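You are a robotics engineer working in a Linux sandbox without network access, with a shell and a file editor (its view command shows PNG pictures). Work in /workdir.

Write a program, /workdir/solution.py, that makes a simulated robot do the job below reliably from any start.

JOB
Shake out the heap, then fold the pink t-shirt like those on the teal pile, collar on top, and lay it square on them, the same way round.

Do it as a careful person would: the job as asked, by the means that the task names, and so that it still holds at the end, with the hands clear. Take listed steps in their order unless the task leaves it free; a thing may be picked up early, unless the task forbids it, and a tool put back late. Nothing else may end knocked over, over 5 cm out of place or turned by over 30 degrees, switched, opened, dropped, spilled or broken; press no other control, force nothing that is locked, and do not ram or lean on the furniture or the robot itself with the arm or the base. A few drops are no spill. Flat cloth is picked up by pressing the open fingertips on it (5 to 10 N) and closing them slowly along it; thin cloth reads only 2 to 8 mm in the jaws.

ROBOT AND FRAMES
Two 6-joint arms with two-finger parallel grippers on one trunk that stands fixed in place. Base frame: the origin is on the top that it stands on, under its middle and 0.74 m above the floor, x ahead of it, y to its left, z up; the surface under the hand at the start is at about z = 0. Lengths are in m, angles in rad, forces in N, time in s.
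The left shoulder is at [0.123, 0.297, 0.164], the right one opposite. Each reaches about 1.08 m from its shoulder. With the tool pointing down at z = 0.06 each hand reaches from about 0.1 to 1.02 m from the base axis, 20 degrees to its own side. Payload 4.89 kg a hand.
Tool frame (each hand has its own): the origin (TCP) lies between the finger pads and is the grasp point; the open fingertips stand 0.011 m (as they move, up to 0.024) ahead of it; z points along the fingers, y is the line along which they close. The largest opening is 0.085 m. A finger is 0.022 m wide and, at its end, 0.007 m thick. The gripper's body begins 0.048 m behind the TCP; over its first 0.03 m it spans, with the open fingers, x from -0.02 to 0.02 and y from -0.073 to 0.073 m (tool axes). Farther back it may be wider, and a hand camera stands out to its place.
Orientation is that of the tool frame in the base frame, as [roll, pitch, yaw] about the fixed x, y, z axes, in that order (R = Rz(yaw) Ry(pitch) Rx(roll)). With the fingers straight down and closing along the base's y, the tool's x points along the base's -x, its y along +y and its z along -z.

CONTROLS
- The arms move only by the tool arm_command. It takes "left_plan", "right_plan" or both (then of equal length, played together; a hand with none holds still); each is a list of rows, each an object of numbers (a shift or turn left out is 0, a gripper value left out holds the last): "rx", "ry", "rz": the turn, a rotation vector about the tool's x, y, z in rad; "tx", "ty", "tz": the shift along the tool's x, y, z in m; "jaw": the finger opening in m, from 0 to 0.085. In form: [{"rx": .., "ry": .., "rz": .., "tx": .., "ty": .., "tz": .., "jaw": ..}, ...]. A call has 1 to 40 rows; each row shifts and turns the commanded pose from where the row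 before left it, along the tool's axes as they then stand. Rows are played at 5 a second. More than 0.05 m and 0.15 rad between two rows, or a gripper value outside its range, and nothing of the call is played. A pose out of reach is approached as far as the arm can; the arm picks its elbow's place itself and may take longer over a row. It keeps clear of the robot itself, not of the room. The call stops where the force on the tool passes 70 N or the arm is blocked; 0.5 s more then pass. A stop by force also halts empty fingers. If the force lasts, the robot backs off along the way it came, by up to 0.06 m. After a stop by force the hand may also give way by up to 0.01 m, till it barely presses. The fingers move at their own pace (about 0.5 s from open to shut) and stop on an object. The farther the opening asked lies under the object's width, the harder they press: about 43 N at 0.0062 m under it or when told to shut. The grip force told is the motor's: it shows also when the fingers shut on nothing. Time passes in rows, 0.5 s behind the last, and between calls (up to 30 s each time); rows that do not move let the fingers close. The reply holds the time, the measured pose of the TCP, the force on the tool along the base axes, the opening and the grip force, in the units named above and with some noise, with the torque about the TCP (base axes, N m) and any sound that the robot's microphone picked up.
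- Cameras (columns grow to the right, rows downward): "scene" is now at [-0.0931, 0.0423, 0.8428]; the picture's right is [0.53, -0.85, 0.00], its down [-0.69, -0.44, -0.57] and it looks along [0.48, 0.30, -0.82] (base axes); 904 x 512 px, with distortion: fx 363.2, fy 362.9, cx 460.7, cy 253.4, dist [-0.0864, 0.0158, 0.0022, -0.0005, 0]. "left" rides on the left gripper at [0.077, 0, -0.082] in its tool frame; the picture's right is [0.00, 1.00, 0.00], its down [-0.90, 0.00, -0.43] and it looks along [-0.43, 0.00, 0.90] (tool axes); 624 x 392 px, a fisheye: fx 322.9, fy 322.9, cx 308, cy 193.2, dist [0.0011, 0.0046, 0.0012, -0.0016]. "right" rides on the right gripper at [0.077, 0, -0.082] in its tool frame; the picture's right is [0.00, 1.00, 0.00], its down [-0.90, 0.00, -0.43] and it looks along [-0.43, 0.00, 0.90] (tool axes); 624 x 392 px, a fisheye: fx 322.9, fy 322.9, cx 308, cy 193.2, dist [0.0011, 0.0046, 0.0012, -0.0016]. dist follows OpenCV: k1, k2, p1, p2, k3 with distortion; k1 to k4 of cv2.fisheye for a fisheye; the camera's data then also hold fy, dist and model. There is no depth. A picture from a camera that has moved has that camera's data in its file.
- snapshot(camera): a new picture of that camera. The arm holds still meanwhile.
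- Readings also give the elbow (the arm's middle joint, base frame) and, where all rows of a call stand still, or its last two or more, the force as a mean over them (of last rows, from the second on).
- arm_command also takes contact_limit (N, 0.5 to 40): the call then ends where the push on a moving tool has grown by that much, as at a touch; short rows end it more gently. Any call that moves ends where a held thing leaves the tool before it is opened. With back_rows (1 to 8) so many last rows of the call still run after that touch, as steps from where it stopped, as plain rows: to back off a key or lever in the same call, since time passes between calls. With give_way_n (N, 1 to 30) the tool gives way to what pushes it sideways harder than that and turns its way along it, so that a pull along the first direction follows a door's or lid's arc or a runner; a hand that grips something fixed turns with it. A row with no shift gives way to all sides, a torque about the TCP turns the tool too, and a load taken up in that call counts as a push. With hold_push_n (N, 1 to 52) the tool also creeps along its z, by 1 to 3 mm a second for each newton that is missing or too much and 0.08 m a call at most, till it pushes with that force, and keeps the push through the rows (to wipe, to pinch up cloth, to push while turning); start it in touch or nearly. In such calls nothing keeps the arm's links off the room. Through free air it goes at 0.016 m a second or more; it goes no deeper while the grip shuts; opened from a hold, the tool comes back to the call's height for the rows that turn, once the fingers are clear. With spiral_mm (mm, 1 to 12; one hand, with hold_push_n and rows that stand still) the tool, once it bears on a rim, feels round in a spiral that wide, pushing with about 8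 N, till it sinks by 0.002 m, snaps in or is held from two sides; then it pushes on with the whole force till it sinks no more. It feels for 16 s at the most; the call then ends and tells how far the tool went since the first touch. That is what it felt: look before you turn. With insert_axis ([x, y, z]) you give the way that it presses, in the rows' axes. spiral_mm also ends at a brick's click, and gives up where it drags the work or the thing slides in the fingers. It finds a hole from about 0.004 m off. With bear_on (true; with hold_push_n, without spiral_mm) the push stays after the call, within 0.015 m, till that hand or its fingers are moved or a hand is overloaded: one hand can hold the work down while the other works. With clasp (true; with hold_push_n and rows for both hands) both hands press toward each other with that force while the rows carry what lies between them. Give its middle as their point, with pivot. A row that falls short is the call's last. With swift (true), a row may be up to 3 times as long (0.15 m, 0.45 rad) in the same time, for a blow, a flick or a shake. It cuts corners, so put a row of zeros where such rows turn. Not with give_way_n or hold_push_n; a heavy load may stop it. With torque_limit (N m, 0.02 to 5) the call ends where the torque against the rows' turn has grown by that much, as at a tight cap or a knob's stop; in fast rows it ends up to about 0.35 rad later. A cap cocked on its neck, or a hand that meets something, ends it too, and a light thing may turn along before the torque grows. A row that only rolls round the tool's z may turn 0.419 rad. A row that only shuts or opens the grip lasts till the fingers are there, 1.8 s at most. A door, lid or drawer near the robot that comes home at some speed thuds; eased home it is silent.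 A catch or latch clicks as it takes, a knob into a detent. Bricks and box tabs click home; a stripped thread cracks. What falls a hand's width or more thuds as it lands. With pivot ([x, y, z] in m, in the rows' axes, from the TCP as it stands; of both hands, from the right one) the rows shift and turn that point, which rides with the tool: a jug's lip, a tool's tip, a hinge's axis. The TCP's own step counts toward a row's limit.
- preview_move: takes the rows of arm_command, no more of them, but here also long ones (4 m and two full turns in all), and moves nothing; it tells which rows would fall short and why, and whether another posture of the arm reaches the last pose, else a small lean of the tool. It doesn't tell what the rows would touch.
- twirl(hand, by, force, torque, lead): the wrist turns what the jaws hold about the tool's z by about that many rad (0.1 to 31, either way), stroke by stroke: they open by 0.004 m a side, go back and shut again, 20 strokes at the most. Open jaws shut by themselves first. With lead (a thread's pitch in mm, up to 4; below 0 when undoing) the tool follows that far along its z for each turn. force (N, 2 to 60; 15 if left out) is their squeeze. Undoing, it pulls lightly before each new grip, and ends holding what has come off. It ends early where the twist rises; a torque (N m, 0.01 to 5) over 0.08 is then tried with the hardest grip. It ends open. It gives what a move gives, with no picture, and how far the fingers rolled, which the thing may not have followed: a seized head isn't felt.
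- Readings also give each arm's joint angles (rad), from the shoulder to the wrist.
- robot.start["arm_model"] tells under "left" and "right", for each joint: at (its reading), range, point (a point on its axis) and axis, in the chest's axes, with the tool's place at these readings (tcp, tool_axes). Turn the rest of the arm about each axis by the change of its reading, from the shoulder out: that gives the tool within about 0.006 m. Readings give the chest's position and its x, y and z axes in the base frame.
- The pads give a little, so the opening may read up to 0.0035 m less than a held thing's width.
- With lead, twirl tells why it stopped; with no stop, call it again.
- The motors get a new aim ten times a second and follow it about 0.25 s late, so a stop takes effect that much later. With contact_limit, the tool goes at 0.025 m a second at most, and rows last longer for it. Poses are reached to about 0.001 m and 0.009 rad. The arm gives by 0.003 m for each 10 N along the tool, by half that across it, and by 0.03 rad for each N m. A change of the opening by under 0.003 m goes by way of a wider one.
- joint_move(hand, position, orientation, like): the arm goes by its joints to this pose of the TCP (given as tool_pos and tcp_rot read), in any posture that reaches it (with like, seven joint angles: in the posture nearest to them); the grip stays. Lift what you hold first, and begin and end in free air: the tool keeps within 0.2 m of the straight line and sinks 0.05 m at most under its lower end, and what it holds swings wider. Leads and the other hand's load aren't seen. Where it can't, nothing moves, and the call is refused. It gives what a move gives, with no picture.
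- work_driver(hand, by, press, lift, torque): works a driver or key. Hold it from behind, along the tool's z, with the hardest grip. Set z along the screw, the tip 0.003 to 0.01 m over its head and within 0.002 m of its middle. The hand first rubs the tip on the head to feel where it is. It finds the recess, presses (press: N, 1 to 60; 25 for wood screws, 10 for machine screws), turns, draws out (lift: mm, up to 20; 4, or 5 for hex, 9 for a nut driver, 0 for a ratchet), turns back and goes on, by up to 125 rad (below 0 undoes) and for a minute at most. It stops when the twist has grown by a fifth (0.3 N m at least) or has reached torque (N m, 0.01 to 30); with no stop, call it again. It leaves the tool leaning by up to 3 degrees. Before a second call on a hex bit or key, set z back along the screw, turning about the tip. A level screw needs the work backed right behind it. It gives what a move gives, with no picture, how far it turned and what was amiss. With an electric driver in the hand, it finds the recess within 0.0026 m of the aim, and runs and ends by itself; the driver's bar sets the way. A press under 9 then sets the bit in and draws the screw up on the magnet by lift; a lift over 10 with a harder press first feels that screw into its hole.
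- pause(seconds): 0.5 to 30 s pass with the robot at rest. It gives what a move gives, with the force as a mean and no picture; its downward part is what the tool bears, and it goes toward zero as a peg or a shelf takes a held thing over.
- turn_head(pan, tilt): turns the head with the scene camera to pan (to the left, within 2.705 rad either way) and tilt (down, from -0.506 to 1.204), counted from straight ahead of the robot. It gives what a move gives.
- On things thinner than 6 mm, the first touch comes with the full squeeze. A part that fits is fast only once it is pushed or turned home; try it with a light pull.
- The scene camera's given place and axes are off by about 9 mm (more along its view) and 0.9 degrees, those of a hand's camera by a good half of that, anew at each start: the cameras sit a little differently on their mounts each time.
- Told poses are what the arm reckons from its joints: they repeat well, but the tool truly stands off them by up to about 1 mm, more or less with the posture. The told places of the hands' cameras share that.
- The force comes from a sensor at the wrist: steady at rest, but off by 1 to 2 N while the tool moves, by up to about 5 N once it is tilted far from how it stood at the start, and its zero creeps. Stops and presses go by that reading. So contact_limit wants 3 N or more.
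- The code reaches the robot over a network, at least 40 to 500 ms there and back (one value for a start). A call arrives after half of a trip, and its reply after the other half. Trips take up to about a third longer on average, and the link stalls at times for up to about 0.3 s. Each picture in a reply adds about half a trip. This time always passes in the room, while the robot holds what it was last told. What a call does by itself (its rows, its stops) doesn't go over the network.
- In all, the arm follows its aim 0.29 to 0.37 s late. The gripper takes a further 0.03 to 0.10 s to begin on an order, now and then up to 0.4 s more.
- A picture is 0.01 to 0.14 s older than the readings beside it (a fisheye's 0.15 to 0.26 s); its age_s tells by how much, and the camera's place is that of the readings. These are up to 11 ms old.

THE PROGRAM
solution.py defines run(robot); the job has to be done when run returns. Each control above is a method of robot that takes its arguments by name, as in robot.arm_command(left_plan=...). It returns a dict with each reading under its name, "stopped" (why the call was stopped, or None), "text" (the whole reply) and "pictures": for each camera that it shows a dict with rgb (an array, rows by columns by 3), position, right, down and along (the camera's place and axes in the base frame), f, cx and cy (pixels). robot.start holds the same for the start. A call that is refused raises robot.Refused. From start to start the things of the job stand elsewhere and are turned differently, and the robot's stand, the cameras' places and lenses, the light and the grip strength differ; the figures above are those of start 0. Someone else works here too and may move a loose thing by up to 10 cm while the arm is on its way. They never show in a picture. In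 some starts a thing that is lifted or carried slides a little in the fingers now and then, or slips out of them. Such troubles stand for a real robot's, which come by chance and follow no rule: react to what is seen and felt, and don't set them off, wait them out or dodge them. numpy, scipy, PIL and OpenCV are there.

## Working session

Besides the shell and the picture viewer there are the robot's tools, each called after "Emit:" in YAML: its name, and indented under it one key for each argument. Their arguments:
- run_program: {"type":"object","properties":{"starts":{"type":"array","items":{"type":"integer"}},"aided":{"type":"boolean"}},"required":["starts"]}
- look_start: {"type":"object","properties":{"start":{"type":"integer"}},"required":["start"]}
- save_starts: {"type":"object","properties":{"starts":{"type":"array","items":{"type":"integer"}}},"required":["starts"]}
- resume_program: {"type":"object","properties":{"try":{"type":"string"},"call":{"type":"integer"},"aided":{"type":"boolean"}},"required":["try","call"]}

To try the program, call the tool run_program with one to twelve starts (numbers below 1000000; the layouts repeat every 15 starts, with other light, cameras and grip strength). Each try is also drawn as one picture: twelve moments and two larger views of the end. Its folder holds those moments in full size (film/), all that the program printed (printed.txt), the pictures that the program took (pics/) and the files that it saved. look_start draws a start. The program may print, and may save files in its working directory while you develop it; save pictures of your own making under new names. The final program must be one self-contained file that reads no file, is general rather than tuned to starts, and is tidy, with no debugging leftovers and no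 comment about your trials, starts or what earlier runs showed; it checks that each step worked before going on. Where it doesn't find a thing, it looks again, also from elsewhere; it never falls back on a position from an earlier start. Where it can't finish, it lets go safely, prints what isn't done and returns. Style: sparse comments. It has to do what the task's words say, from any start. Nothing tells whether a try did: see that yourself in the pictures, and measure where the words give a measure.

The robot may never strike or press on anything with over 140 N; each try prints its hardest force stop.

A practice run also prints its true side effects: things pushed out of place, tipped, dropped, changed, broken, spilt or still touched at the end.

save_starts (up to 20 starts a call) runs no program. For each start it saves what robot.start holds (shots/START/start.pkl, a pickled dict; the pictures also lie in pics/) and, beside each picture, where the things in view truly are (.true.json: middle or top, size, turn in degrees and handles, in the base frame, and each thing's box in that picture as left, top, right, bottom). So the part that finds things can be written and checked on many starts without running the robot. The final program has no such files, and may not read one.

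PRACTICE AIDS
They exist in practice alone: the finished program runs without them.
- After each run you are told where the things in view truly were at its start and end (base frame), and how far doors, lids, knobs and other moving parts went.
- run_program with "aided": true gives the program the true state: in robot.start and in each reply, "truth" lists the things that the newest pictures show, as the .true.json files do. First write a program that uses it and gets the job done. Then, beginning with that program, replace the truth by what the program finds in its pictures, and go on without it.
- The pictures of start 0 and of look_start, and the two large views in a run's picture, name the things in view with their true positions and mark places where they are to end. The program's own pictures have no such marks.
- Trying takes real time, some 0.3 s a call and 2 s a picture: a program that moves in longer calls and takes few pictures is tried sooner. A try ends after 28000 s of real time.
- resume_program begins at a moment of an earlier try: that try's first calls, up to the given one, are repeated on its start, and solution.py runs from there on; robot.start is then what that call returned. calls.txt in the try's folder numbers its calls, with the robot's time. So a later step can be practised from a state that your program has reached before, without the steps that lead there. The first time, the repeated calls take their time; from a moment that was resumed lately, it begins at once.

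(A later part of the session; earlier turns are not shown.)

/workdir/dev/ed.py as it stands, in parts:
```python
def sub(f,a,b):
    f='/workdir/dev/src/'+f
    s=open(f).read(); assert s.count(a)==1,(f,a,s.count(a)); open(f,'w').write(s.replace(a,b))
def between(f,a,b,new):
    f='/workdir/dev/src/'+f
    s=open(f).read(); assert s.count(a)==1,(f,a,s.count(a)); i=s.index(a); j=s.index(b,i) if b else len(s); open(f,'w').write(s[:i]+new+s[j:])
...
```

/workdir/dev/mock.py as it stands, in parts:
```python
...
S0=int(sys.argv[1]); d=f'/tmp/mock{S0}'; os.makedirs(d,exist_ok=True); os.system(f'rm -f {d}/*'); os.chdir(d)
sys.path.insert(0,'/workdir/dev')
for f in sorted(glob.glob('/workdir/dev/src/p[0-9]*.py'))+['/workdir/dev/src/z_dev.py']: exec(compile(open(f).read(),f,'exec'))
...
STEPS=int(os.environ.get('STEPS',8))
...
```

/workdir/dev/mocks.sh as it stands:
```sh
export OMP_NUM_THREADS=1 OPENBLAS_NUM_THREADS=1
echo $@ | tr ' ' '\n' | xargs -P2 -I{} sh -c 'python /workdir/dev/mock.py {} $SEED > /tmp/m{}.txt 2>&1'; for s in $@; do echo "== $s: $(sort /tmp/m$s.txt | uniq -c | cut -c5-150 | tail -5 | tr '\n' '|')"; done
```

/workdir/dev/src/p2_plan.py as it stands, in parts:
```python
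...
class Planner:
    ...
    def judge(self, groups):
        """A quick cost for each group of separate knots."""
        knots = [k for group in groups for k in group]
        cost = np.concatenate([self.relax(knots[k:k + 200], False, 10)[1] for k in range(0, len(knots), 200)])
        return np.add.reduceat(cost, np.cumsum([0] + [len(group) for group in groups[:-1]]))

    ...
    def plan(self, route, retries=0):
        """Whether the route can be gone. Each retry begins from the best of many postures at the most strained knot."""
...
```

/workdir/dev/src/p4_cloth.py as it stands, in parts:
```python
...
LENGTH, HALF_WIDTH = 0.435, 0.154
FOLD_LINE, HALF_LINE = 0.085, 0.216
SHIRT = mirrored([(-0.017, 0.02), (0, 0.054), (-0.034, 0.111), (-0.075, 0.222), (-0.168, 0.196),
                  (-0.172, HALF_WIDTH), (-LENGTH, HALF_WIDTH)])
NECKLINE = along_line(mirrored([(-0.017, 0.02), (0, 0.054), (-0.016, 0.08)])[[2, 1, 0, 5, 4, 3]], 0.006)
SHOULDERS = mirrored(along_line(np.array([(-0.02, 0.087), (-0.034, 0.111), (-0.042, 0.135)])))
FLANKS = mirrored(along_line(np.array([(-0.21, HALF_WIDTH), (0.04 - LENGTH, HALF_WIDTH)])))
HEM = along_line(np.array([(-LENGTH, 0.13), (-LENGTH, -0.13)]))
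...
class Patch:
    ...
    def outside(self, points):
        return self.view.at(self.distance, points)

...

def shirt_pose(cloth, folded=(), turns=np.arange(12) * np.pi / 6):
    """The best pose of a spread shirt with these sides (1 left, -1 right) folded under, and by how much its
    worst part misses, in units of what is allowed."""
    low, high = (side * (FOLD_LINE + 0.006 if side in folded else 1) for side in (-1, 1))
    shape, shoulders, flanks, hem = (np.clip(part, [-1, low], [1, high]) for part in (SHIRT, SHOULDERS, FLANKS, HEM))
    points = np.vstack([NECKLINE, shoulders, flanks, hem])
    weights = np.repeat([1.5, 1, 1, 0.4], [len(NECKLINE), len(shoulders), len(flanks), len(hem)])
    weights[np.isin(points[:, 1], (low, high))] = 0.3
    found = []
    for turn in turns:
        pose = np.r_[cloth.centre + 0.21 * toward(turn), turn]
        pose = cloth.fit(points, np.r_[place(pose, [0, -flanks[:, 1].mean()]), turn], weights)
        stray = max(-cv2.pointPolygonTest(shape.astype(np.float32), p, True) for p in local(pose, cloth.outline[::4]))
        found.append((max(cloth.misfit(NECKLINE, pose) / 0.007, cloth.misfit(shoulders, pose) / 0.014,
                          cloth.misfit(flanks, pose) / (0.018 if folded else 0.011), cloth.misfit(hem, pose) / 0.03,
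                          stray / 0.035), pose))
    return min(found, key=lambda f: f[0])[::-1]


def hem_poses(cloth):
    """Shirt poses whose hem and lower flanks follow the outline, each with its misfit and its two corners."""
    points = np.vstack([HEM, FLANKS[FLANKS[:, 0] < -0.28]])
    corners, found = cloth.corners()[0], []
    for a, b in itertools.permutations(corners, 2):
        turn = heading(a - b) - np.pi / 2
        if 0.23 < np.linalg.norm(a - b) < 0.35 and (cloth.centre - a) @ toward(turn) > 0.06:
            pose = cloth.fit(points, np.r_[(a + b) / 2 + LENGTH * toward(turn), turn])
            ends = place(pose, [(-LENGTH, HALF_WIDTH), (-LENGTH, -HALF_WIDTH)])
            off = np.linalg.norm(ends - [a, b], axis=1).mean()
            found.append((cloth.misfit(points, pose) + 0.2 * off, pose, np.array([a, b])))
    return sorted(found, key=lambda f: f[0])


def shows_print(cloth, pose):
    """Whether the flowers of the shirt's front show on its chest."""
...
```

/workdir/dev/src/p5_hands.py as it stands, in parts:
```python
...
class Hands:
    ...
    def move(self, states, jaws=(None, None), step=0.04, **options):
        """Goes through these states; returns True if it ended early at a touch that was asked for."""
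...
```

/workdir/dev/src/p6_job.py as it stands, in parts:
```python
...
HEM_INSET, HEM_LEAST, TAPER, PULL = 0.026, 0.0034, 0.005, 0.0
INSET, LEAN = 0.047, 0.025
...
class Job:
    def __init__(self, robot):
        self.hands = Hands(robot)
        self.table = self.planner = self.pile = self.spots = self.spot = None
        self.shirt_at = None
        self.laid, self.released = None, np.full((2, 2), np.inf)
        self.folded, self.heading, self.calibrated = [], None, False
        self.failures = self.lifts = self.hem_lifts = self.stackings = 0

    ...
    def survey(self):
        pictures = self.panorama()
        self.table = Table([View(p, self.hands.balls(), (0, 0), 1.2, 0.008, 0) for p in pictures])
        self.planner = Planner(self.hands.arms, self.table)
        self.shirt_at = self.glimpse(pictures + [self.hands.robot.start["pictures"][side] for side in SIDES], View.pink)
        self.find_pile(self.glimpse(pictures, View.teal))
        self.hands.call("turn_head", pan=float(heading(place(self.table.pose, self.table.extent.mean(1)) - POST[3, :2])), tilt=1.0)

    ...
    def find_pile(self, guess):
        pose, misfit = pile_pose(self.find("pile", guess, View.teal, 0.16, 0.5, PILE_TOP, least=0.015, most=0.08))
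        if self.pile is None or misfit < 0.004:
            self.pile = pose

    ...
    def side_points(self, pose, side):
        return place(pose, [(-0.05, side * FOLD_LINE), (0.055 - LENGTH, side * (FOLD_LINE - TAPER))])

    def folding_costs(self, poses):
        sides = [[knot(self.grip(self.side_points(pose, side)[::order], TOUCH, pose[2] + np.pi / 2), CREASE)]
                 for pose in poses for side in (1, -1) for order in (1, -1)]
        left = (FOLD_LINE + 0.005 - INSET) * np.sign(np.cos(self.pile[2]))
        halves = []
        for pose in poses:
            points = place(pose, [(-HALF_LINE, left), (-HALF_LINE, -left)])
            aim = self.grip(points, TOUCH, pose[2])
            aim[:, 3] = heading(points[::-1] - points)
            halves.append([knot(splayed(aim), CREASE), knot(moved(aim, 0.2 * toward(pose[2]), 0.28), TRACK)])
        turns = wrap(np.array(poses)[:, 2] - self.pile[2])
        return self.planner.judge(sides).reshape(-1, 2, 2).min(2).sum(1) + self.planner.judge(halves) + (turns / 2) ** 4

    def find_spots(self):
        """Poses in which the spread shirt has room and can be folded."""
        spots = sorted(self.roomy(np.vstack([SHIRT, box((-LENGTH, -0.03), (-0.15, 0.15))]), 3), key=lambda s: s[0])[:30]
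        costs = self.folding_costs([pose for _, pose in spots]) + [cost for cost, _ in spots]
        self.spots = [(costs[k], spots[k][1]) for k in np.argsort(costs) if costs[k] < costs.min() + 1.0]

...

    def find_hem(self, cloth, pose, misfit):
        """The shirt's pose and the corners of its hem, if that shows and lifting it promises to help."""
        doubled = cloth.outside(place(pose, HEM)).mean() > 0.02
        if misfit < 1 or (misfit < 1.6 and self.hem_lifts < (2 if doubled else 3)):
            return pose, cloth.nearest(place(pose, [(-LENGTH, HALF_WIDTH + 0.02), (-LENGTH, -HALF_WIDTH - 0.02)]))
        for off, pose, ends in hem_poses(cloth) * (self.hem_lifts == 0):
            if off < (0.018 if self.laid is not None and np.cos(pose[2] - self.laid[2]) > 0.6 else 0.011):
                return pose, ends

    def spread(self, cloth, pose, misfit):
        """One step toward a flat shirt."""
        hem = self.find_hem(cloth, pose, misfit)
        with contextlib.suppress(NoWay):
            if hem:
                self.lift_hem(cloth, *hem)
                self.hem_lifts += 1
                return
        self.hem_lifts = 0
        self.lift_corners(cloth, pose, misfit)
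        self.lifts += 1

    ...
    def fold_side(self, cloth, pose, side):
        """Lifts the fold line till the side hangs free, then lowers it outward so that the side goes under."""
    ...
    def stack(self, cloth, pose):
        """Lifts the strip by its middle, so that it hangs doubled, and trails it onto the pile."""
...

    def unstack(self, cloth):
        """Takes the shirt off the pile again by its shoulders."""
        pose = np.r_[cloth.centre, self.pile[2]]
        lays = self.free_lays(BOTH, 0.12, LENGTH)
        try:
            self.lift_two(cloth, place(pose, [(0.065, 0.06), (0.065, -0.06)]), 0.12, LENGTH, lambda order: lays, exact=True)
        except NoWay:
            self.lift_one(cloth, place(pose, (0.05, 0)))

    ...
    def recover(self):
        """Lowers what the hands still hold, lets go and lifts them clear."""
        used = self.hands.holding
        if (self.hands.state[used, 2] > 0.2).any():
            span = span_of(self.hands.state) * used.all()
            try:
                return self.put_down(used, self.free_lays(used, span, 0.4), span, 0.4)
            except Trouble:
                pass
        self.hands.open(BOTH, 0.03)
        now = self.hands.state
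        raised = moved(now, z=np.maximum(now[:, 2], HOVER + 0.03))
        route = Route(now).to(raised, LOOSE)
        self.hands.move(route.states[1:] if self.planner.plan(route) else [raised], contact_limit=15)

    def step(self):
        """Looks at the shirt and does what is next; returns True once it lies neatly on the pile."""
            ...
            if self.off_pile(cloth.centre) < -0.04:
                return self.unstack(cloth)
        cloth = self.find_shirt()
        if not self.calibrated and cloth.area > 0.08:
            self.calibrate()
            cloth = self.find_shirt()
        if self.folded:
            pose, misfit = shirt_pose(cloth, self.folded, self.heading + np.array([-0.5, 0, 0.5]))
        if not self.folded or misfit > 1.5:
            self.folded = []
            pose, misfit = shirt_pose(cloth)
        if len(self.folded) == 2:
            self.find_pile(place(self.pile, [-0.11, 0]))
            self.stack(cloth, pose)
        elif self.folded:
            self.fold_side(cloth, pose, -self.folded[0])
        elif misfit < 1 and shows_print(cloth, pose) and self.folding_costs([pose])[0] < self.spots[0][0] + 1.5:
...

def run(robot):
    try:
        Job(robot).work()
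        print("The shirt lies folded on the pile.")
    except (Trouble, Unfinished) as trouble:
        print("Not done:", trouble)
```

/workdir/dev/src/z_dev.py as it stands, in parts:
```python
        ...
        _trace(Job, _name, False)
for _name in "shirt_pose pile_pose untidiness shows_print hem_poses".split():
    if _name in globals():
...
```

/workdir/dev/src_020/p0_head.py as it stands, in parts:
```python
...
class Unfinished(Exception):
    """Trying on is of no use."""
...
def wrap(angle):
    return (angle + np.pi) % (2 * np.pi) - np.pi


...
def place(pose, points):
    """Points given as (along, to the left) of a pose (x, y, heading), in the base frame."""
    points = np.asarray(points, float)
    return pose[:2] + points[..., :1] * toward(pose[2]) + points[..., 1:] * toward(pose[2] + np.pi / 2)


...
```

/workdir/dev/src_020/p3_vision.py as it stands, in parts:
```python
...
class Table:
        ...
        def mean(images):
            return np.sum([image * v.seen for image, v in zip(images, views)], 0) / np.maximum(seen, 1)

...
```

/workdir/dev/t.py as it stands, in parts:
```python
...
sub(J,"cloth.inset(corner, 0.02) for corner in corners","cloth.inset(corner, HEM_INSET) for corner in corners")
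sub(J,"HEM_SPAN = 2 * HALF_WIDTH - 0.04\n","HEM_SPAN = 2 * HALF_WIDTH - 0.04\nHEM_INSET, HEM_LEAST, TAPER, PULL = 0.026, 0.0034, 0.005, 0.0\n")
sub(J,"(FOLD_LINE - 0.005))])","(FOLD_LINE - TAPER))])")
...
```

```bash
cd /workdir/dev; cat ed.py; cat > /tmp/e.py <<'EOF'
import sys; sys.path.insert(0,'/workdir/dev')
from ed import *
sub(C,'''def hem_poses(cloth):''','''def hem_shortfall(cloth, pose):
    return cloth.outside(place(pose, HEM)).mean()


def hem_poses(cloth):''')
sub(J,'''        self.folded, self.heading, self.calibrated = [], None, False
        self.failures = self.lifts = self.hem_lifts = self.stackings = 0''','''        self.folded, self.heading, self.barred, self.calibrated = [], None, [], False
        self.failures = self.shakes = self.lifts = self.hem_lifts = self.stackings = 0''')
sub(J,'''        turns = wrap(np.array(poses)[:, 2] - self.pile[2])
        return self.planner.judge(sides).reshape(-1, 2, 2).min(2).sum(1) + self.planner.judge(halves) + (turns / 2) ** 4
''','''        poses = np.array(poses)
        costs = (wrap(poses[:, 2] - self.pile[2]) / 2) ** 4
        for pose in self.barred:
            costs += 3 * np.exp(-((poses - pose)[:, :2] ** 2).sum(1) / 0.1 ** 2 - (wrap(poses[:, 2] - pose[2]) / 0.4) ** 2)
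        return costs + self.planner.judge(sides).reshape(-1, 2, 2).min(2).sum(1) + self.planner.judge(halves)
''')
sub(J,'''    def find_hem(self, cloth, pose, misfit):
        """The shirt's pose and the corners of its hem, if that shows and lifting it promises to help."""
        doubled = cloth.outside(place(pose, HEM)).mean() > 0.02
        if misfit < 1 or (misfit < 1.6 and self.hem_lifts < (2 if doubled else 3)):''','''    def lies_flat(self, cloth, pose, misfit):
        """Pleats show as a shirt that is too short."""
        return misfit < 1 and hem_shortfall(cloth, pose) < 0.015 + 0.002 * max(self.shakes - 6, 0)

    def find_hem(self, cloth, pose, misfit):
        """The shirt's pose and the corners of its hem, if that shows and lifting it promises to help."""
        doubled = hem_shortfall(cloth, pose) > 0.02
        if self.lies_flat(cloth, pose, misfit) or (misfit < 1.6 and self.hem_lifts < (2 if doubled else 3)):''')
sub(J,'''        hem = self.find_hem(cloth, pose, misfit)
        with''','''        hem = self.find_hem(cloth, pose, misfit)
        self.shakes += 1
        with''')
between(J,'''        if not self.folded or misfit > 1.5:''','''def run(robot):''','''            if misfit > 1.5 or not folded_straight(cloth, pose, self.folded):
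                self.folded = []
        if not self.folded:
            pose, misfit = shirt_pose(cloth)
        if self.folded or self.ready(cloth, pose, misfit):
            self.fold(cloth, pose)
        else:
            self.spread(cloth, pose, misfit)
        return False

    def work(self):
        for _ in range(STEPS):
            try:
                if not self.spots:
                    self.survey()
                    self.find_spots()
                if self.step():
                    return
            except Trouble as trouble:
                print("Trying again:", trouble)
                self.failures += 1
                with contextlib.suppress(Trouble):
                    self.recover()
        raise Unfinished("the shirt doesn't lie neatly folded on the pile")


''')
sub(J,'''    def unstack(self, cloth):''','''    def ready(self, cloth, pose, misfit):
        """Whether the shirt lies flat and front up where it can be folded."""
        return (self.lies_flat(cloth, pose, misfit) and shows_print(cloth, pose)
                and self.folding_costs([pose])[0] < self.spots[0][0] + 1.5)

    def fold(self, cloth, pose):
        """The next fold. Where the arms can't make it, the shirt is to be spread anew in another pose."""
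        if len(self.folded) == 2:
            self.find_pile(place(self.pile, [-0.11, 0]))
        try:
            if len(self.folded) == 2:
                self.stack(cloth, pose)
            else:
                self.fold_side(cloth, pose, -self.folded[0] if self.folded else 1)
        except NoWay:
            self.folded, self.barred = [], self.barred + [pose]
            self.find_spots()
            raise

    def unstack(self, cloth):''')
sub(J,'''        self.hands.move(route.states[1:] if self.planner.plan(route) else [raised], contact_limit=15)''','''        self.hands.move(route.states[1:] if self.planner and self.planner.plan(route) else [raised], contact_limit=15)''')
sub(J,'''    except (Trouble, Unfinished) as trouble:
        print("Not done:", trouble)''','''    except Unfinished as reason:
        print("Not done:", reason)''')
sub(C,'''def hem_poses(cloth):''','''def folded_straight(cloth, pose, folded):
    """Whether the edges on these sides run along their fold lines."""
    edges = cloth.edges(pose, np.linspace(-0.06, 0.06 - LENGTH, 6))
    offs = np.array([side * edges[int(side < 0)] - FOLD_LINE for side in folded])
    return abs(offs).max() < 0.025 and abs(np.diff(offs, 2)).max() < 0.018


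def hem_poses(cloth):''')
EOF
python /tmp/e.py; sed -n '/def step/,$p' src/p6_job.py; cat mock.py | head -150
```

```text
def sub(f,a,b):
    f='/workdir/dev/src/'+f
    s=open(f).read(); assert s.count(a)==1,(f,a,s.count(a)); open(f,'w').write(s.replace(a,b))
def between(f,a,b,new):
    f='/workdir/dev/src/'+f
    s=open(f).read(); assert s.count(a)==1,(f,a,s.count(a)); i=s.index(a); j=s.index(b,i) if b else len(s); open(f,'w').write(s[:i]+new+s[j:])
A,P,V,C,H,J,Z='p1_arm.py','p2_plan.py','p3_vision.py','p4_cloth.py','p5_hands.py','p6_job.py','z_dev.py'
    def step(self):
        """Looks at the shirt and does what is next; returns True once it lies neatly on the pile."""
        if self.stackings and self.off_pile(self.shirt_at) < -0.04:
            cloth = self.find("shirt", self.shirt_at, View.pink, 0.16, 0.5, PILE_TOP + 0.015)
            self.shirt_at = cloth.centre
            if untidiness(cloth, self.pile) < 1:
                return True
            if self.stackings == STACKINGS:
                raise Unfinished("the shirt lies on the pile, but not neatly")
            if self.off_pile(cloth.centre) < -0.04:
                return self.unstack(cloth)
        cloth = self.find_shirt()
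        if not self.calibrated and cloth.area > 0.08:
            self.calibrate()
            cloth = self.find_shirt()
        if self.folded:
            pose, misfit = shirt_pose(cloth, self.folded, self.heading + np.array([-0.5, 0, 0.5]))
            if misfit > 1.5 or not folded_straight(cloth, pose, self.folded):
                self.folded = []
        if not self.folded:
            pose, misfit = shirt_pose(cloth)
        if self.folded or self.ready(cloth, pose, misfit):
            self.fold(cloth, pose)
        else:
            self.spread(cloth, pose, misfit)
        return False

    def work(self):
        for _ in range(STEPS):
            try:
                if not self.spots:
                    self.survey()
                    self.find_spots()
                if self.step():
                    return
            except Trouble as trouble:
                print("Trying again:", trouble)
                self.failures += 1
                with contextlib.suppress(Trouble):
                    self.recover()
        raise Unfinished("the shirt doesn't lie neatly folded on the pile")


def run(robot):
    try:
        Job(robot).work()
        print("The shirt lies folded on the pile.")
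    except Unfinished as reason:
        print("Not done:", reason)
import sys,os,glob,pickle,json,time
import numpy as np
S0=int(sys.argv[1]); d=f'/tmp/mock{S0}'; os.makedirs(d,exist_ok=True); os.system(f'rm -f {d}/*'); os.chdir(d)
sys.path.insert(0,'/workdir/dev')
for f in sorted(glob.glob('/workdir/dev/src/p[0-9]*.py'))+['/workdir/dev/src/z_dev.py']: exec(compile(open(f).read(),f,'exec'))
from geo import load
PILES={6:(0.162,-0.213,0.065),9:(0.097,-0.204,0.159),13:(0.083,-0.178,-0.226),5:(-0.02,-0.19,0),8:(0.02,-0.19,0),1:(0.11,-0.225,-0.35),0:(0.11,-0.15,-0.2),10:(0.035,-0.175,-0.2),2:(0.055,-0.2,0),3:(0.16,-0.21,-0.1),4:(0.1,-0.21,0),
 7:(0.337,-0.007,np.radians(221-360)),11:(0.263,0.037,np.radians(195-360)),12:(0.274,0.032,np.radians(238-360)),14:(0.267,0.057,np.radians(211-360))}
rng=np.random.default_rng(int(sys.argv[2]) if len(sys.argv)>2 else 0)
class Mock:
    class Refused(Exception): pass
    def __init__(s):
        s.start=pickle.load(open(f'/workdir/shots/{S0}/start.pkl','rb'))
        s.pose={a:(np.array(s.start[a+'_tool_pos']),Rotation.from_euler('xyz',s.start[a+'_tcp_rot']).as_matrix()) for a in SIDES}
        s.gap={a:0.085 for a in SIDES}; s.clock=0; s.pan=0
        p=np.array(PILES[S0]); s.pile=np.r_[place(p,[0.108,0]),p[2]]
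        s.cloth=None; s.front=None; s.z=0.005
    def reply(s,**k):
        r={'stopped':None,'text':'','clock':s.clock,'pictures':{}}
        for a in SIDES:
            r[a+'_tool_pos']=s.pose[a][0]; r[a+'_tcp_rot']=Rotation.from_matrix(s.pose[a][1]).as_euler('xyz'); r[a+'_finger_gap']=s.gap[a]; r[a+'_force']=[0,0,0]
        return {**r,**k}
    def turn_head(s,pan,tilt): s.pan=pan; return s.reply()
    def preview_move(s,**k): return {'text':'every row is in reach'}
    def snapshot(s,camera):
        if camera=='scene':
            return s.reply(pictures={'scene':load(f'/workdir/runs/{ {6:"019",9:"020",13:"020"}.get(S0,"013")}_start{S0}/pics/{int(round(s.pan))*2+6:03d}_scene.png')})
        if s.cloth is None:
            s.cloth=place(np.r_[_S['job'].shirt_at,rng.uniform(0,6.3)],[(0.15,0.02),(0.06,0.08),(-0.03,0.1),(-0.14,0.03),(-0.14,-0.02),(-0.02,-0.1),(0.07,-0.07),(0.15,-0.02)])
        p,R=s.pose[camera]
        c=dict(position=p+R@[0.077,0,-0.082],right=R@[0,1,0],down=R@unit(np.array([-0.9,0,-0.43])),along=R@unit(np.array([-0.43,0,0.9])),f=322.9,fy=322.9,cx=308,cy=193,dist=[0,0,0,0],model='fisheye')
        im=np.zeros((392,624,3),np.uint8)+np.uint8([190,150,95])
        def fill(poly,z,col):
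            q=along_line(np.vstack([poly,poly[:1]]),0.005); uv=project(c,np.c_[q,np.full(len(q),z)]); uv=uv[uv[:,0]>-1e4]
            if len(uv)>2: cv2.fillPoly(im,[np.int32(uv*16)],col,cv2.LINE_AA,4)
        fill(place(s.pile,FOLDED),PILE_TOP,(40,140,140))
        ring=toward(np.linspace(0.6,1.4,12)*np.pi); fill(place(s.pile,np.vstack([ring*0.055,ring[::-1]*0.05])),PILE_TOP,(20,100,100))
        fill(s.cloth,s.z,(220,90,150))
        if s.front is not None: fill(place(s.front,toward(np.linspace(0,6.3,9))*0.015+[-0.14,0]),s.z,(240,240,240))
        c['rgb']=im
        return s.reply(pictures={camera:c})
    def arm_command(s,left_plan=None,right_plan=None,swift=False,hold_push_n=None,contact_limit=None,**k):
        for a,plan in zip(SIDES,(left_plan,right_plan)):
            if not plan: continue
            assert len(plan)<=40
            p,R=s.pose[a]
            for r in plan:
                t=np.array([r.get(k,0) for k in('tx','ty','tz')]); w=np.array([r.get(k,0) for k in('rx','ry','rz')])
                assert np.linalg.norm(t)<=0.05*(1+2*swift) and np.linalg.norm(w)<=0.15*(1+2*swift),(t,w)
                p,R=p+R@t,R@Rotation.from_rotvec(w).as_matrix()
                if 'jaw' in r: s.gap[a]=r['jaw'] or (0.004 if p[2]<0.1 else 0)
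            if hold_push_n: p=p+R[:,2]*0.012
            s.pose[a]=p,R
        s.clock+=len(left_plan or right_plan)*0.2+0.7
        return s.reply()
    def pause(s,seconds): s.clock+=seconds; return s.reply()
robot=Mock()
FULL=SHIRT.copy()
@_hook(Job,'lift_hem')
def _(f,self,cloth,pose,corners):
    was=robot.front is not None
    robot.left_first=None
    f(self,cloth,pose,corners)
    lay=self.laid
    new=np.r_[place(lay,[0.015-LENGTH,0]),lay[2]+np.pi]
    left_has_left=local(pose,robot.grip[0])[1]>0
    left_now_left=-lay[3]>0
    front=was==(left_has_left==left_now_left)
    robot.cloth=place(new,FULL); robot.front=new if front else None; robot.pose_true=new
    _log('MOCK hem lay',new,'front',front)
@_hook(Job,'take')
def _(f,self,route,*a,**k):
    robot.grip=route.states[route.marks['pinch']][:,:2]
    f(self,route,*a,**k)
@_hook(Job,'put_down')
def _(f,self,*a,**k):
    f(self,*a,**k)
    lay=self.laid; pose=np.r_[place(lay,[0.06,0]),lay[2]]
    robot.cloth=place(pose,np.clip(FULL,[-1,-1],[-0.05,1])); robot.front=pose if rng.random()<0.5 else None
@_hook(Job,'fold_side')
def _(f,self,cloth,pose,side,*a,**k):
    f(self,cloth,pose,side,*a,**k)
    q=local(robot.pose_true,robot.cloth); q[:,1]=side*np.minimum(side*q[:,1],0.089); robot.cloth=place(robot.pose_true,q)
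@_hook(Job,'stack')
def _(f,self,*a,**k):
    f(self,*a,**k)
    robot.cloth=place(robot.pile,FOLDED); robot.front=robot.pile; robot.z=0.055
if os.environ.get('WHY'):
    src=open('/workdir/dev/why.py').read(); exec(src[src.index('NAMES=[]'):src.index('class R:')])
    @_hook(Planner,'plan')
    def _(f,self,route,*a):
        r=f(self,route,*a)
        if not r and len(route.knots)>1: _log('WHY',str(a),why(self,route))
        return r
STEPS=int(os.environ.get('STEPS',8))
t=time.time(); run(robot); print(S0,'cpu',round(time.time()-t),'clock',round(robot.clock))
```

```bash
cd /workdir/dev; cat > /tmp/e.py <<'EOF'
import sys; sys.path.insert(0,'/workdir/dev')
from ed import *
between(C,'''def shirt_pose(cloth''','''    found = []
    for turn in turns:''','''def fold_line(along):
    """How far from the middle a side is folded. The lines close in toward the hem, which widens as it hangs."""
    return FOLD_LINE + TAPER * (along + 0.05) / 0.33


def with_folds(points, folded):
    points = points.copy()
    for side in folded:
        points[:, 1] = side * np.minimum(side * points[:, 1], fold_line(points[:, 0]) + 0.003)
    return points


def shirt_pose(cloth, folded=(), turns=np.arange(12) * np.pi / 6):
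    """The best pose of a spread shirt with these sides (1 left, -1 right) folded under, and by how much its
    worst part misses, in units of what is allowed."""
    shape, shoulders, flanks, hem = (with_folds(part, folded) for part in (SHIRT, SHOULDERS, FLANKS, HEM))
    points = np.vstack([NECKLINE, shoulders, flanks, hem])
    weights = np.repeat([1.5, 1, 1, 0.4], [len(NECKLINE), len(shoulders), len(flanks), len(hem)])
    weights[points[:, 1] != np.vstack([NECKLINE, SHOULDERS, FLANKS, HEM])[:, 1]] = 0.3
''')
between(C,'''def folded_straight(''','''def hem_poses''','''def folded_straight(cloth, pose, folded):
    """Whether the edges on these sides run along their fold lines."""
    along = np.linspace(-0.06, 0.06 - LENGTH, 7)
    edges = cloth.edges(pose, along)
    return all(abs(side * edges[int(side < 0)] - fold_line(along)).max() < 0.018 for side in folded)


''')
sub(J,'''        return place(pose, [(-0.05, side * FOLD_LINE), (0.055 - LENGTH, side * (FOLD_LINE - TAPER))])''',
'''        return place(pose, [(along, side * fold_line(along)) for along in (-0.05, 0.055 - LENGTH)])''')
sub(J,'''HEM_INSET, HEM_LEAST, TAPER, PULL = 0.026, 0.0034, 0.005, 0.0''','''HEM_INSET, HEM_LEAST, PULL = 0.026, 0.0034, 0.0''')
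sub(C,'''FOLD_LINE, HALF_LINE = 0.085, 0.216''','''FOLD_LINE, TAPER, HALF_LINE = 0.088, 0.018, 0.216''')
sub(J,'''left = (FOLD_LINE + 0.005 - INSET) * np.sign''','''left = 0.043 * np.sign''')
sub(Z,'''"shirt_pose pile_pose untidiness shows_print hem_poses"''','''"shirt_pose pile_pose untidiness shows_print hem_poses hem_shortfall folded_straight"''')
EOF
python /tmp/e.py; sed -i 's/q\[:,1\]=side\*np.minimum(side\*q\[:,1\],0.089)/q=with_folds(q,[side])/' mock.py; time WHY=1 STEPS=9 sh mocks.sh 0 1 2 3 4 5 6 7 8 9 10 11 12 13 14
```

```text
== 0:   1 0 cpu 16 clock 169|  1 The shirt lies folded on the pile.|
== 1:   1 1 cpu 21 clock 183|  1 The shirt lies folded on the pile.|
== 2:   1 2 cpu 21 clock 176|  1 The shirt lies folded on the pile.|
== 3:   1 3 cpu 15 clock 183|  1 The shirt lies folded on the pile.|
== 4:   1 4 cpu 15 clock 178|  1 The shirt lies folded on the pile.|
== 5:   1 5 cpu 39 clock 259|  1 Not done: the shirt doesn't lie neatly folded on the pile|  1 Trying again: the arms have no way to carry the shirt to the pile|
== 6:   1 6 cpu 14 clock 173|  1 The shirt lies folded on the pile.|
== 7:   1 7 cpu 17 clock 171|  1 The shirt lies folded on the pile.|
== 8:   1 8 cpu 17 clock 172|  1 The shirt lies folded on the pile.|
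== 9:   1 9 cpu 14 clock 177|  1 The shirt lies folded on the pile.|
== 10:   1 10 cpu 20 clock 174|  1 The shirt lies folded on the pile.|
== 11:   1 11 cpu 18 clock 168|  1 The shirt lies folded on the pile.|
== 12:   1 12 cpu 23 clock 162|  1 The shirt lies folded on the pile.|
== 13:   1 13 cpu 16 clock 175|  1 The shirt lies folded on the pile.|
== 14:   1 14 cpu 41 clock 165|  1 The shirt lies folded on the pile.|
real	2m54.887s
user	5m4.684s
sys	0m5.147s
```

```bash
cd /workdir/dev; grep -v "cmd " /tmp/mock5/log.txt | cut -c1-230 | tail -62; cat why.py | head -40
```

```text
[118  152.5]     < hem_poses () cpu 0.0
[118  152.5]     > lift_corners Patch(area 0.0702 at [0.331, -0.001] cut 0.000) [0.233, 0.208, 2.007] 6.0012
[118  152.5]       > lift_two Patch(area 0.0702 at [0.331, -0.001] cut 0.000) [[0.295, 0.204], [0.364, -0.194]] 0.4200 0.3800 _
[120  152.5]         chose lift the shirt with both hands ((1, [0.478, 0.167, 0.428, 1.0]), Route(23 cost 0.278 strain 0.0000)) failed 0 cpu 0.2
[120  152.5]         > take Route(23 cost 0.278 strain 0.0000) [1.0, 1.0] Patch(area 0.0702 at [0.331, -0.001] cut 0.000) 0.0350 0.0015 (deep, False)
[123  155.6]           < still_there True cpu 0.0
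[126  164.1]         > stretch 0.5000
[127  166.8]         < stretch 0.5000 cpu 0.0
[127  166.8]         > shake [1.0, 1.0] [0.91, 0.415]
[128  169.5]         > put_down [1.0, 1.0] ((0.0158, [0.478, 0.167, 0.428, 1.0]), (0.0660, [0.519, -0.012, 0.035, 1.0]), (0.0820, [0.159, -0.024, 3.176, -1.0]), (0.0958, [0.58, -0.01, 0.035, 1.0]), ...48) 0.4500 0.3800
[129  169.5]           chose lay the shirt down ([0.478, 0.167, 0.428, 1.0], Route(12 cost 0.168 strain 0.0013)) failed 0 cpu 0.1
[134  180.5] < step False cpu 3.0
[134  180.5] > step
[135  180.5]   chose look from above (1, Route(1 cost 0.038 strain 0.0001)) failed 0 cpu 0.0
[138  184.1]   picture 10 Patch(area 0.1319 at [0.322, 0.096] cut 0.000)
[138  184.1]   < shirt_pose ([0.502, 0.179, 0.431], 1.1082) cpu 0.1
[138  184.1]   > spread Patch(area 0.1319 at [0.322, 0.096] cut 0.000) [0.502, 0.179, 0.431] 1.1082
[138  184.1]     < hem_shortfall 0.0312 cpu 0.0
[138  184.1]     > lift_hem Patch(area 0.1319 at [0.322, 0.096] cut 0.000) [0.502, 0.179, 0.431] [[0.073, 0.152], [0.201, -0.128]]
[138  184.1]       < shows_print True cpu 0.0
[138  184.1]       > lift_two Patch(area 0.1319 at [0.322, 0.096] cut 0.000) [[0.097, 0.143], [0.21, -0.104]] 0.2680 0.4350 _ (exact, True)
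[138  184.1]         WHY (0,) cost 2.45 strain 0.075 jump 1.15 [0:L.floor28=0.012] [27:armsL6=0.008][0.5:L.joint5=0.071] [26.5:armsL6=0.079] n 28 {'start': 0, None: 24, 'pinch': 3, 'top': 15, 'stretched': 16, 'down': 25, 'away': 2
[138  184.1]         WHY (0,) cost 2.10 strain 0.026 jump 0.63 [26:armsL5=0.005] [28:armsL6=0.016] [29:armsL6=0.018][27.5:armsL6=0.030] [28.5:armsL6=0.026] n 30 {'start': 0, None: 24, 'pinch': 3, 'top': 15, 'stretched': 16, 'down'
[138  184.1]         WHY (0,) cost 3.19 strain 0.075 jump 1.59 [0:L.floor28=0.012] [26:armsL6=0.006] [27:armsL7=0.005][0.5:L.joint5=0.070] [1.5:L.joint5=0.013] [25.5:armsL5=0.079] n 28 {'start': 0, None: 24, 'pinch': 3, 'top': 15,
[138  184.1]         WHY (0,) cost 1.06 strain 0.101 jump 0.98 [25:L.ownroot27=0.005][28.5:armsL6=0.105] n 31 {'start': 0, None: 24, 'pinch': 3, 'top': 15, 'stretched': 16, 'down': 25, 'away': 30}
[138  184.1]         WHY (0,) cost 2.44 strain 0.070 jump 0.86 [0:L.floor28=0.012] [26:armsL4=0.006] [27:armsL4=0.010] [29:armsL5=0.006][0.5:L.joint5=0.074] [27.5:armsL20=0.016] n 30 {'start': 0, None: 26, 'pinch': 3, 'top': 17, '
[139  184.1]         WHY (0,) cost 2.22 strain 0.072 jump 0.90 [0:L.floor28=0.012] [27:R.floor28=0.006][0.5:L.joint5=0.076] n 30 {'start': 0, None: 26, 'pinch': 3, 'top': 17, 'stretched': 18, 'down': 27, 'away': 29}
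[140  184.1]         chose lift the shirt with both hands ((1, [0.24, 0.335, 8.282, -1.0]), Route(30 cost 0.496 strain 0.0038)) failed 6 cpu 3.6
[140  184.1]         > take Route(30 cost 0.496 strain 0.0038) [1.0, 1.0] Patch(area 0.1319 at [0.322, 0.096] cut 0.000) 0.0350 0.0034 (deep, True)
[143  189.6]           < still_there True cpu 0.0
[146  201.1]         > stretch 0.3080
[147  203.0]         < stretch 0.3080 cpu 0.0
[147  203.0]         > shake [1.0, 1.0] [-0.415, 0.91]
[148  205.7]         > put_down [1.0, 1.0] ((0, [0.24, 0.335, 8.282, -1.0]), (0.1432, [0.128, 0.282, 8.674, -1.0]), (0.5755, [0.24, 0.335, 8.282, -1.0]), (0.8681, [0.354, 0.133, 7.889, -1.0]), ...13) 0.3080 0.4350
[148  205.7]           WHY (0,) cost 0.85 strain 0.083 jump 1.44 [10:armsL4=0.010][10.5:armsL4=0.087] [11.5:R.post20=0.035] [12.5:R.post20=0.055] n 14 {'start': 0, 'top': 2, None: 10, 'down': 11, 'away': 13}
[148  205.7]           WHY (0,) cost 0.81 strain 0.096 jump 0.90 [13:armsL7=0.008][12.5:armsL7=0.100] n 14 {'start': 0, 'top': 2, None: 10, 'down': 11, 'away': 13}
[148  205.7]           WHY (0,) cost 0.85 strain 0.083 jump 1.44 [10:armsL4=0.010][10.5:armsL4=0.087] [11.5:R.post20=0.035] [12.5:R.post20=0.055] n 14 {'start': 0, 'top': 2, None: 10, 'down': 11, 'away': 13}
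[149  205.7]           chose lay the shirt down ([0.354, 0.133, 7.889, -1.0], Route(16 cost 0.220 strain 0.0002)) failed 3 cpu 0.6
[154  219.5]     MOCK hem lay [0.369, -0.287, 11.03] front True
[154  219.5] < step False cpu 5.5
[154  219.5] > step
[155  219.5]   chose look from above (1, Route(1 cost 0.041 strain 0.0000)) failed 0 cpu 0.1
[158  223.5]   picture 11 Patch(area 0.1412 at [0.361, -0.069] cut 0.040)
[158  223.5]   < shirt_pose ([0.369, -0.288, 4.748], 0.1424) cpu 0.1
[158  223.5]   < hem_shortfall -0.0022 cpu 0.0
[158  223.5]   < shows_print True cpu 0.0
[158  223.5]   < folding_costs [0.731] cpu 0.1
[158  223.5]   > fold_side Patch(area 0.1412 at [0.361, -0.069] cut 0.040) [0.369, -0.288, 4.748] 1
[160  223.5]     chose fold a side (None, Route(14 cost 0.112 strain 0.0000)) failed 0 cpu 0.1
[160  223.5]     > take Route(14 cost 0.112 strain 0.0000) [1.0, 1.0] Patch(area 0.1412 at [0.361, -0.069] cut 0.040) 0.0450 0.0028 (deep, True)
[163  226.2]       < still_there True cpu 0.0
[168  239.3] < step False cpu 0.9
[168  239.3] > step
[169  239.3]   chose look from above (1, Route(1 cost 0.033 strain 0.0000)) failed 0 cpu 0.0
[172  242.9]   picture 12 Patch(area 0.1060 at [0.318, -0.071] cut 0.009)
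[172  242.9]   < shirt_pose ([0.367, -0.288, 4.747], 0.1948) cpu 0.0
[172  242.9]   < folded_straight True cpu 0.0
[172  242.9]   > fold_side Patch(area 0.1060 at [0.318, -0.071] cut 0.009) [0.367, -0.288, 4.747] -1
[174  242.9]     chose fold a side (None, Route(14 cost 0.122 strain 0.0000)) failed 0 cpu 0.1
[174  242.9]     > take Route(14 cost 0.122 strain 0.0000) [1.0, 1.0] Patch(area 0.1060 at [0.318, -0.071] cut 0.009) 0.0450 0.0028 (deep, True)
[177  245.6]       < still_there True cpu 0.0
[182  258.9] < step False cpu 0.6
import glob,pickle,sys
for f in sorted(glob.glob('/workdir/dev/src/p[0-9]*.py')): exec(compile(open(f).read(),f,'exec'))
np.set_printoptions(precision=3,suppress=True,linewidth=200)
NAMES=[]
for a in 'LR':
    for n,c,o in [('joint',6,0),('beyond',2,0),('ownroot',12,19),('post',26,5),('wall',26,5)]: NAMES+=[f'{a}.{n}{k+o}' for k in range(c)]
NAMES+=[f'armsL{k}' for k in range(24)]+[f'armsR{k}' for k in range(24)]
for a in 'LR':
    for n,c,o in [('ownfore',7,24),('floor',24,5),('tipfloor',1,0),('cloth',5,0),('sight',28,3)]: NAMES+=[f'{a}.{n}{k+o}' for k in range(c)]
NAMES+=[f'handsL{k+24}' for k in range(7)]+[f'roomL{k+12}' for k in range(19)]+['span','level']
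def why(planner,route,lim=0.004):
    st=route.states[-len(route.knots):]
    w,e=planner.rules(st,stacked(route.knots)); s=np.concatenate([w,abs(e)],-1)
    assert s.shape[1]==len(NAMES),(s.shape,len(NAMES))
    w,e=planner.rules((st[1:]+st[:-1])/2,stacked([knot(x,FIXED) for x in st[1:]])); m=np.concatenate([w,abs(e)],-1)
    jumps=max(abs(np.diff(arm.solve(st[:, i])[0], axis=0)).max() for i, arm in enumerate(planner.arms))
    return (f'cost {route.cost:.2f} strain {route.strain:.3f} jump {jumps:.2f} '+' '.join(f'[{k}:{NAMES[s[k].argmax()]}={s[k].max():.3f}]' for k in range(len(s)) if s[k].max()>lim)
      +' '.join(f'[{k}.5:{NAMES[m[k].argmax()]}={m[k].max():.3f}]' for k in range(len(m)) if m[k].max()>lim+0.008)+f' n {len(st)} {route.marks}')
class R:
    class Refused(Exception): pass
    def __init__(s,n): s.start=pickle.load(open(f'/workdir/shots/{n%15}/start.pkl','rb'))
    def preview_move(s,**k): return {'text':'ok'}
def job_of(n,path):
    j=Job(R(n)); d=pickle.load(open(path,'rb')); t=Table.__new__(Table); t.__dict__=d.pop('table'); j.__dict__.update(d); j.table=t; j.planner=Planner(j.hands.arms,t); return j
```

```bash
cd /workdir/dev; grep -v "cmd " /tmp/mock5/log.txt | cut -c1-260 | grep -n -B8 -A22 "> stack" | head -60; grep -h "failed [1-9]" /tmp/mock*/log.txt | cut -c1-170 | head -40
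```

```text
80-[104  139.1] > step
81-[105  139.1]   chose look from above (1, Route(1 cost 0.032 strain 0.0000)) failed 0 cpu 0.1
82-[108  142.7]   picture 7 Patch(area 0.0704 at [0.33, -0.0] cut 0.000)
83-[108  142.7]   < shirt_pose ([0.42, -0.196, 5.139], 0.2420) cpu 0.0
84-[108  142.7]   < folded_straight True cpu 0.0
85-[109  142.7]   chose look from above (0, Route(1 cost 0.081 strain 0.0000)) failed 0 cpu 0.1
86-[112  147.1]   picture 8 Patch(area 0.0366 at [-0.025, -0.19] cut 0.000)
87-[112  147.1]   < pile_pose ([0.088, -0.19, -0.0], -0.0002) cpu 0.1
88:[112  147.1]   > stack Patch(area 0.0704 at [0.33, -0.0] cut 0.000) [0.42, -0.196, 5.139]
89-[112  147.1]     WHY () cost 6.65 strain 0.066 jump 1.23 [17:L.post25=0.008] [18:handsL30=0.017] [19:L.post19=0.036] [20:L.post18=0.022][15.5:handsL30=0.013] [16.5:L.post21=0.065] [17.5:L.post18=0.070] [18.5:L.post18=0.039] [19.5:L.post18=0.047] n 21 {'start':
90-[112  147.1]     WHY (0,) cost 6.65 strain 0.066 jump 1.23 [17:L.post25=0.008] [18:handsL30=0.017] [19:L.post19=0.036] [20:L.post18=0.022][15.5:handsL30=0.013] [16.5:L.post21=0.065] [17.5:L.post18=0.070] [18.5:L.post18=0.039] [19.5:L.post18=0.047] n 21 {'start
91-[112  147.1]     WHY () cost 1.44 strain 0.068 jump 1.36 [16:L.post30=0.005] [17:L.post30=0.005] [18:handsL25=0.013] [19:handsL25=0.011] [20:handsL25=0.005][16.5:L.post22=0.049] [17.5:L.post18=0.072] [18.5:handsL25=0.014] [19.5:L.post20=0.014] n 21 {'start': 0
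92-[112  147.1]     WHY (0,) cost 1.44 strain 0.068 jump 1.36 [16:L.post30=0.005] [17:L.post30=0.005] [18:handsL25=0.013] [19:handsL25=0.011] [20:handsL25=0.005][16.5:L.post22=0.049] [17.5:L.post18=0.072] [18.5:handsL25=0.014] [19.5:L.post20=0.014] n 21 {'start':
93-[112  147.1]     WHY () cost 110.60 strain 0.085 jump 1.88 [10:span=0.005] [11:span=0.034] [12:armsR16=0.052] [13:armsR16=0.036] [14:armsR16=0.037] [15:armsR18=0.047] [16:armsL19=0.005] [17:armsL18=0.055] [18:armsL16=0.072] [20:L.post13=0.008][10.5:armsL17=0.0
94-[112  147.1]     WHY (0,) cost 108.76 strain 0.091 jump 1.57 [11:span=0.029] [12:armsR16=0.050] [13:armsR16=0.035] [14:armsL18=0.036] [15:armsR18=0.046] [17:armsL18=0.055] [18:armsL16=0.071][10.5:armsL16=0.067] [11.5:armsL15=0.066] [12.5:armsL18=0.042] [13.5:a
95-[112  147.1]     WHY () cost 107.28 strain 0.090 jump 1.25 [11:span=0.016] [12:armsR16=0.049] [13:armsL18=0.034] [14:armsL18=0.036] [15:armsR18=0.047] [17:armsL18=0.059] [18:armsL16=0.072] [19:L.post13=0.009][9.5:armsL20=0.094] [10.5:armsL20=0.085] [11.5:armsL
96-[112  147.1]     WHY (0,) cost 107.21 strain 0.091 jump 1.25 [11:span=0.016] [12:armsR16=0.049] [13:armsR16=0.035] [14:armsR16=0.037] [15:armsR18=0.047] [17:armsL18=0.059] [18:armsL16=0.071] [19:L.post13=0.009][9.5:armsL20=0.095] [10.5:armsL20=0.084] [11.5:arm
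97-[112  147.1]     WHY () cost 3.86 strain 0.072 jump 1.31 [14:R.ownroot29=0.006] [15:handsL25=0.005] [16:L.post30=0.011] [17:L.post30=0.005] [18:handsL25=0.022] [19:L.post18=0.010][15.5:handsL25=0.032] [16.5:L.post22=0.063] [17.5:L.post18=0.076] [18.5:L.post18=
98-[112  147.1]     WHY (0,) cost 3.86 strain 0.072 jump 1.31 [14:R.ownroot29=0.006] [15:handsL25=0.005] [16:L.post30=0.011] [17:L.post30=0.005] [18:handsL25=0.022] [19:L.post18=0.010][15.5:handsL25=0.032] [16.5:L.post22=0.063] [17.5:L.post18=0.076] [18.5:L.post1
99-[112  147.1]     WHY () cost 103.55 strain 0.094 jump 2.12 [10:span=0.005] [11:span=0.013] [12:armsR16=0.057] [13:armsR16=0.035] [14:armsR18=0.045] [15:armsR18=0.052] [16:armsR18=0.060] [17:armsL18=0.057] [18:armsL16=0.036] [19:L.post13=0.012] [20:L.post13=0.0
100-[112  147.1]     WHY (0,) cost 102.69 strain 0.094 jump 2.08 [10:span=0.004] [11:span=0.011] [12:armsR16=0.057] [13:armsR16=0.035] [14:armsR18=0.045] [15:armsR18=0.053] [16:armsR18=0.060] [17:armsL18=0.057] [18:armsL16=0.036] [19:L.post13=0.012] [20:L.post13=0
101-[112  147.1]     WHY () cost 4.17 strain 0.080 jump 1.26 [2:handsL30=0.008] [3:handsL30=0.017] [6:handsL30=0.009] [7:handsL30=0.006] [11:handsL30=0.006] [15:handsL27=0.004] [17:L.post25=0.009] [18:handsL30=0.021] [19:handsL30=0.005] [20:L.post18=0.004][1.5:han
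102-[112  147.1]     WHY (0,) cost 4.17 strain 0.080 jump 1.26 [2:handsL30=0.008] [3:handsL30=0.017] [6:handsL30=0.009] [7:handsL30=0.006] [11:handsL30=0.006] [15:handsL27=0.004] [17:L.post25=0.009] [18:handsL30=0.021] [19:handsL30=0.005] [20:L.post18=0.004][1.5:h
103-[112  147.1]     WHY () cost 130.58 strain 0.106 jump 2.01 [0:handsL30=0.008] [1:handsL30=0.009] [2:handsL30=0.011] [3:handsL30=0.011] [4:handsL30=0.009] [11:span=0.033] [12:armsR16=0.054] [13:armsL18=0.034] [14:armsR18=0.044] [15:armsR18=0.053] [16:armsR18=0.
104-[112  147.1]     WHY (0,) cost 130.51 strain 0.106 jump 2.01 [0:handsL30=0.008] [1:handsL30=0.010] [2:handsL30=0.011] [3:handsL30=0.011] [4:handsL30=0.008] [11:span=0.033] [12:armsR16=0.054] [13:armsR16=0.034] [14:armsR18=0.045] [15:armsR18=0.052] [16:armsR18=
105-[112  147.1]     WHY (2,) cost 6.75 strain 0.070 jump 0.95 [13:R.beyond1=0.007] [14:handsL30=0.005] [18:L.post19=0.017] [19:L.post19=0.056] [20:L.wall26=0.013][13.5:R.beyond1=0.024] [18.5:L.post19=0.046] [19.5:L.post21=0.074] n 21 {'start': 0, None: 18, 'pinch
106-[112  147.1]     WHY (2,) cost 1.60 strain 0.064 jump 0.86 [20:L.post19=0.012] [22:L.post17=0.007][19.5:L.post20=0.015] [20.5:L.post21=0.068] n 28 {'start': 0, None: 24, 'pinch': 3, 'top': 12, 'down': 23, 'away': 27}
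107-[112  147.1]     WHY (2,) cost 3.16 strain 0.054 jump 0.98 [17:L.post30=0.011] [18:L.post30=0.007] [19:L.post17=0.006] [20:L.post17=0.005] [21:L.wall27=0.004][14.5:handsL25=0.018] [16.5:L.post30=0.020] [17.5:L.post23=0.058] n 24 {'start': 0, None: 20, 'pinch':
108-[112  147.1]     WHY (2,) cost 3.22 strain 0.033 jump 0.75 [2:handsL30=0.011] [3:handsL30=0.013] [5:handsL30=0.006] [6:handsL30=0.010] [7:handsL30=0.008] [11:handsL30=0.006] [15:handsL30=0.005][1.5:handsL30=0.036] [3.5:handsL30=0.037] [5.5:handsL30=0.032] [11.
109-[112  147.1]     WHY (1,) cost 2.98 strain 0.033 jump 0.59 [2:handsL30=0.007] [3:handsL30=0.007] [6:handsL30=0.011] [7:handsL30=0.008] [11:handsL30=0.006] [15:handsL30=0.007][1.5:handsL30=0.035] [3.5:handsL30=0.037] [5.5:handsL30=0.032] [11.5:handsL30=0.033] [
110-[112  147.1]     WHY (1,) cost 7.24 strain 0.048 jump 1.29 [13:handsL25=0.007] [14:handsL25=0.008] [16:handsL25=0.010] [20:L.post20=0.008] [21:L.post19=0.007] [22:L.post23=0.012] [23:L.post19=0.048][13.5:handsL25=0.031] [20.5:L.post30=0.015] [22.5:L.post23=0.0
[112  141.5]     chose carry the shirt to the pile (None, Route(21 cost 0.399 strain 0.0020)) failed 4 cpu 1.7
[ 61   65.6]         chose lift the shirt with both hands ((1, [0.154, 0.102, 3.159, -1.0]), Route(27 cost 0.285 strain 0.0000)) failed 3 cpu 0.8
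[112  143.8]     chose carry the shirt to the pile (None, Route(47 cost 2.743 strain 0.0072)) failed 11 cpu 6.7
[113  145.8]     chose carry the shirt to the pile (None, Route(20 cost 0.684 strain 0.0079)) failed 18 cpu 8.1
[ 94  110.5]     chose fold a side (None, Route(14 cost 0.138 strain 0.0000)) failed 1 cpu 1.2
[111  138.9]     chose carry the shirt to the pile (None, Route(27 cost 0.626 strain 0.0069)) failed 13 cpu 4.6
[ 60   51.3]         chose lift the shirt with both hands ((1, [0.613, -0.398, 5.498, -1.0]), Route(30 cost 0.573 strain 0.0027)) failed 12 cpu 8.0
[113  145.2]     chose carry the shirt to the pile (None, Route(23 cost 0.545 strain 0.0017)) failed 1 cpu 1.5
[ 59   54.6]         no way lift the shirt with both hands failed 22 cpu 14.9
[ 61   54.6]         chose lift the shirt with both hands ((1, [0.353, -0.107, 2.374, -1.0]), Route(27 cost 0.860 strain 0.0008)) failed 4 cpu 4.6
[112  134.4]     chose carry the shirt to the pile (None, Route(30 cost 0.671 strain 0.0027)) failed 14 cpu 5.3
[ 94  124.9]     chose fold a side (None, Route(14 cost 0.118 strain 0.0000)) failed 1 cpu 0.7
[112  148.3]     chose carry the shirt to the pile (None, Route(23 cost 0.745 strain 0.0050)) failed 9 cpu 6.1
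[113  156.6]     chose carry the shirt to the pile (None, Route(23 cost 0.717 strain 0.0069)) failed 2 cpu 1.3
[113  149.8]     chose carry the shirt to the pile (None, Route(24 cost 0.779 strain 0.0053)) failed 2 cpu 1.6
[ 62   67.9]         chose lift the shirt with both hands ((1, [0.245, 0.186, 8.282, -1.0]), Route(30 cost 0.330 strain 0.0001)) failed 4 cpu 2.3
[112  147.1]     no way carry the shirt to the pile failed 24 cpu 11.3
[140  184.1]         chose lift the shirt with both hands ((1, [0.24, 0.335, 8.282, -1.0]), Route(30 cost 0.496 strain 0.0038)) failed 6 cpu 3.6
[149  205.7]           chose lay the shirt down ([0.354, 0.133, 7.889, -1.0], Route(16 cost 0.220 strain 0.0002)) failed 3 cpu 0.6
[111  142.5]     chose carry the shirt to the pile (None, Route(23 cost 0.728 strain 0.0051)) failed 6 cpu 1.7
[ 21    5.6]         chose lift the shirt with both hands ((1, [0.623, -0.505, -0.768, 1.0]), Route(23 cost 0.893 strain 0.0067)) failed 7 cpu 2.6
[ 29   22.3]           chose lay the shirt down ([0.355, -0.164, 2.374, -1.0], Route(16 cost 0.615 strain 0.0038)) failed 1 cpu 0.6
[ 60   64.3]         chose lift the shirt with both hands ((-1, [0.64, -0.127, 7.086, 1.0]), Route(30 cost 0.508 strain 0.0020)) failed 1 cpu 0.9
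[ 94  119.3]     chose fold a side (None, Route(14 cost 0.118 strain 0.0000)) failed 1 cpu 0.8
[112  142.7]     chose carry the shirt to the pile (None, Route(25 cost 0.942 strain 0.0051)) failed 9 cpu 4.2
[113  149.0]     chose carry the shirt to the pile (None, Route(24 cost 0.762 strain 0.0033)) failed 1 cpu 1.9
```

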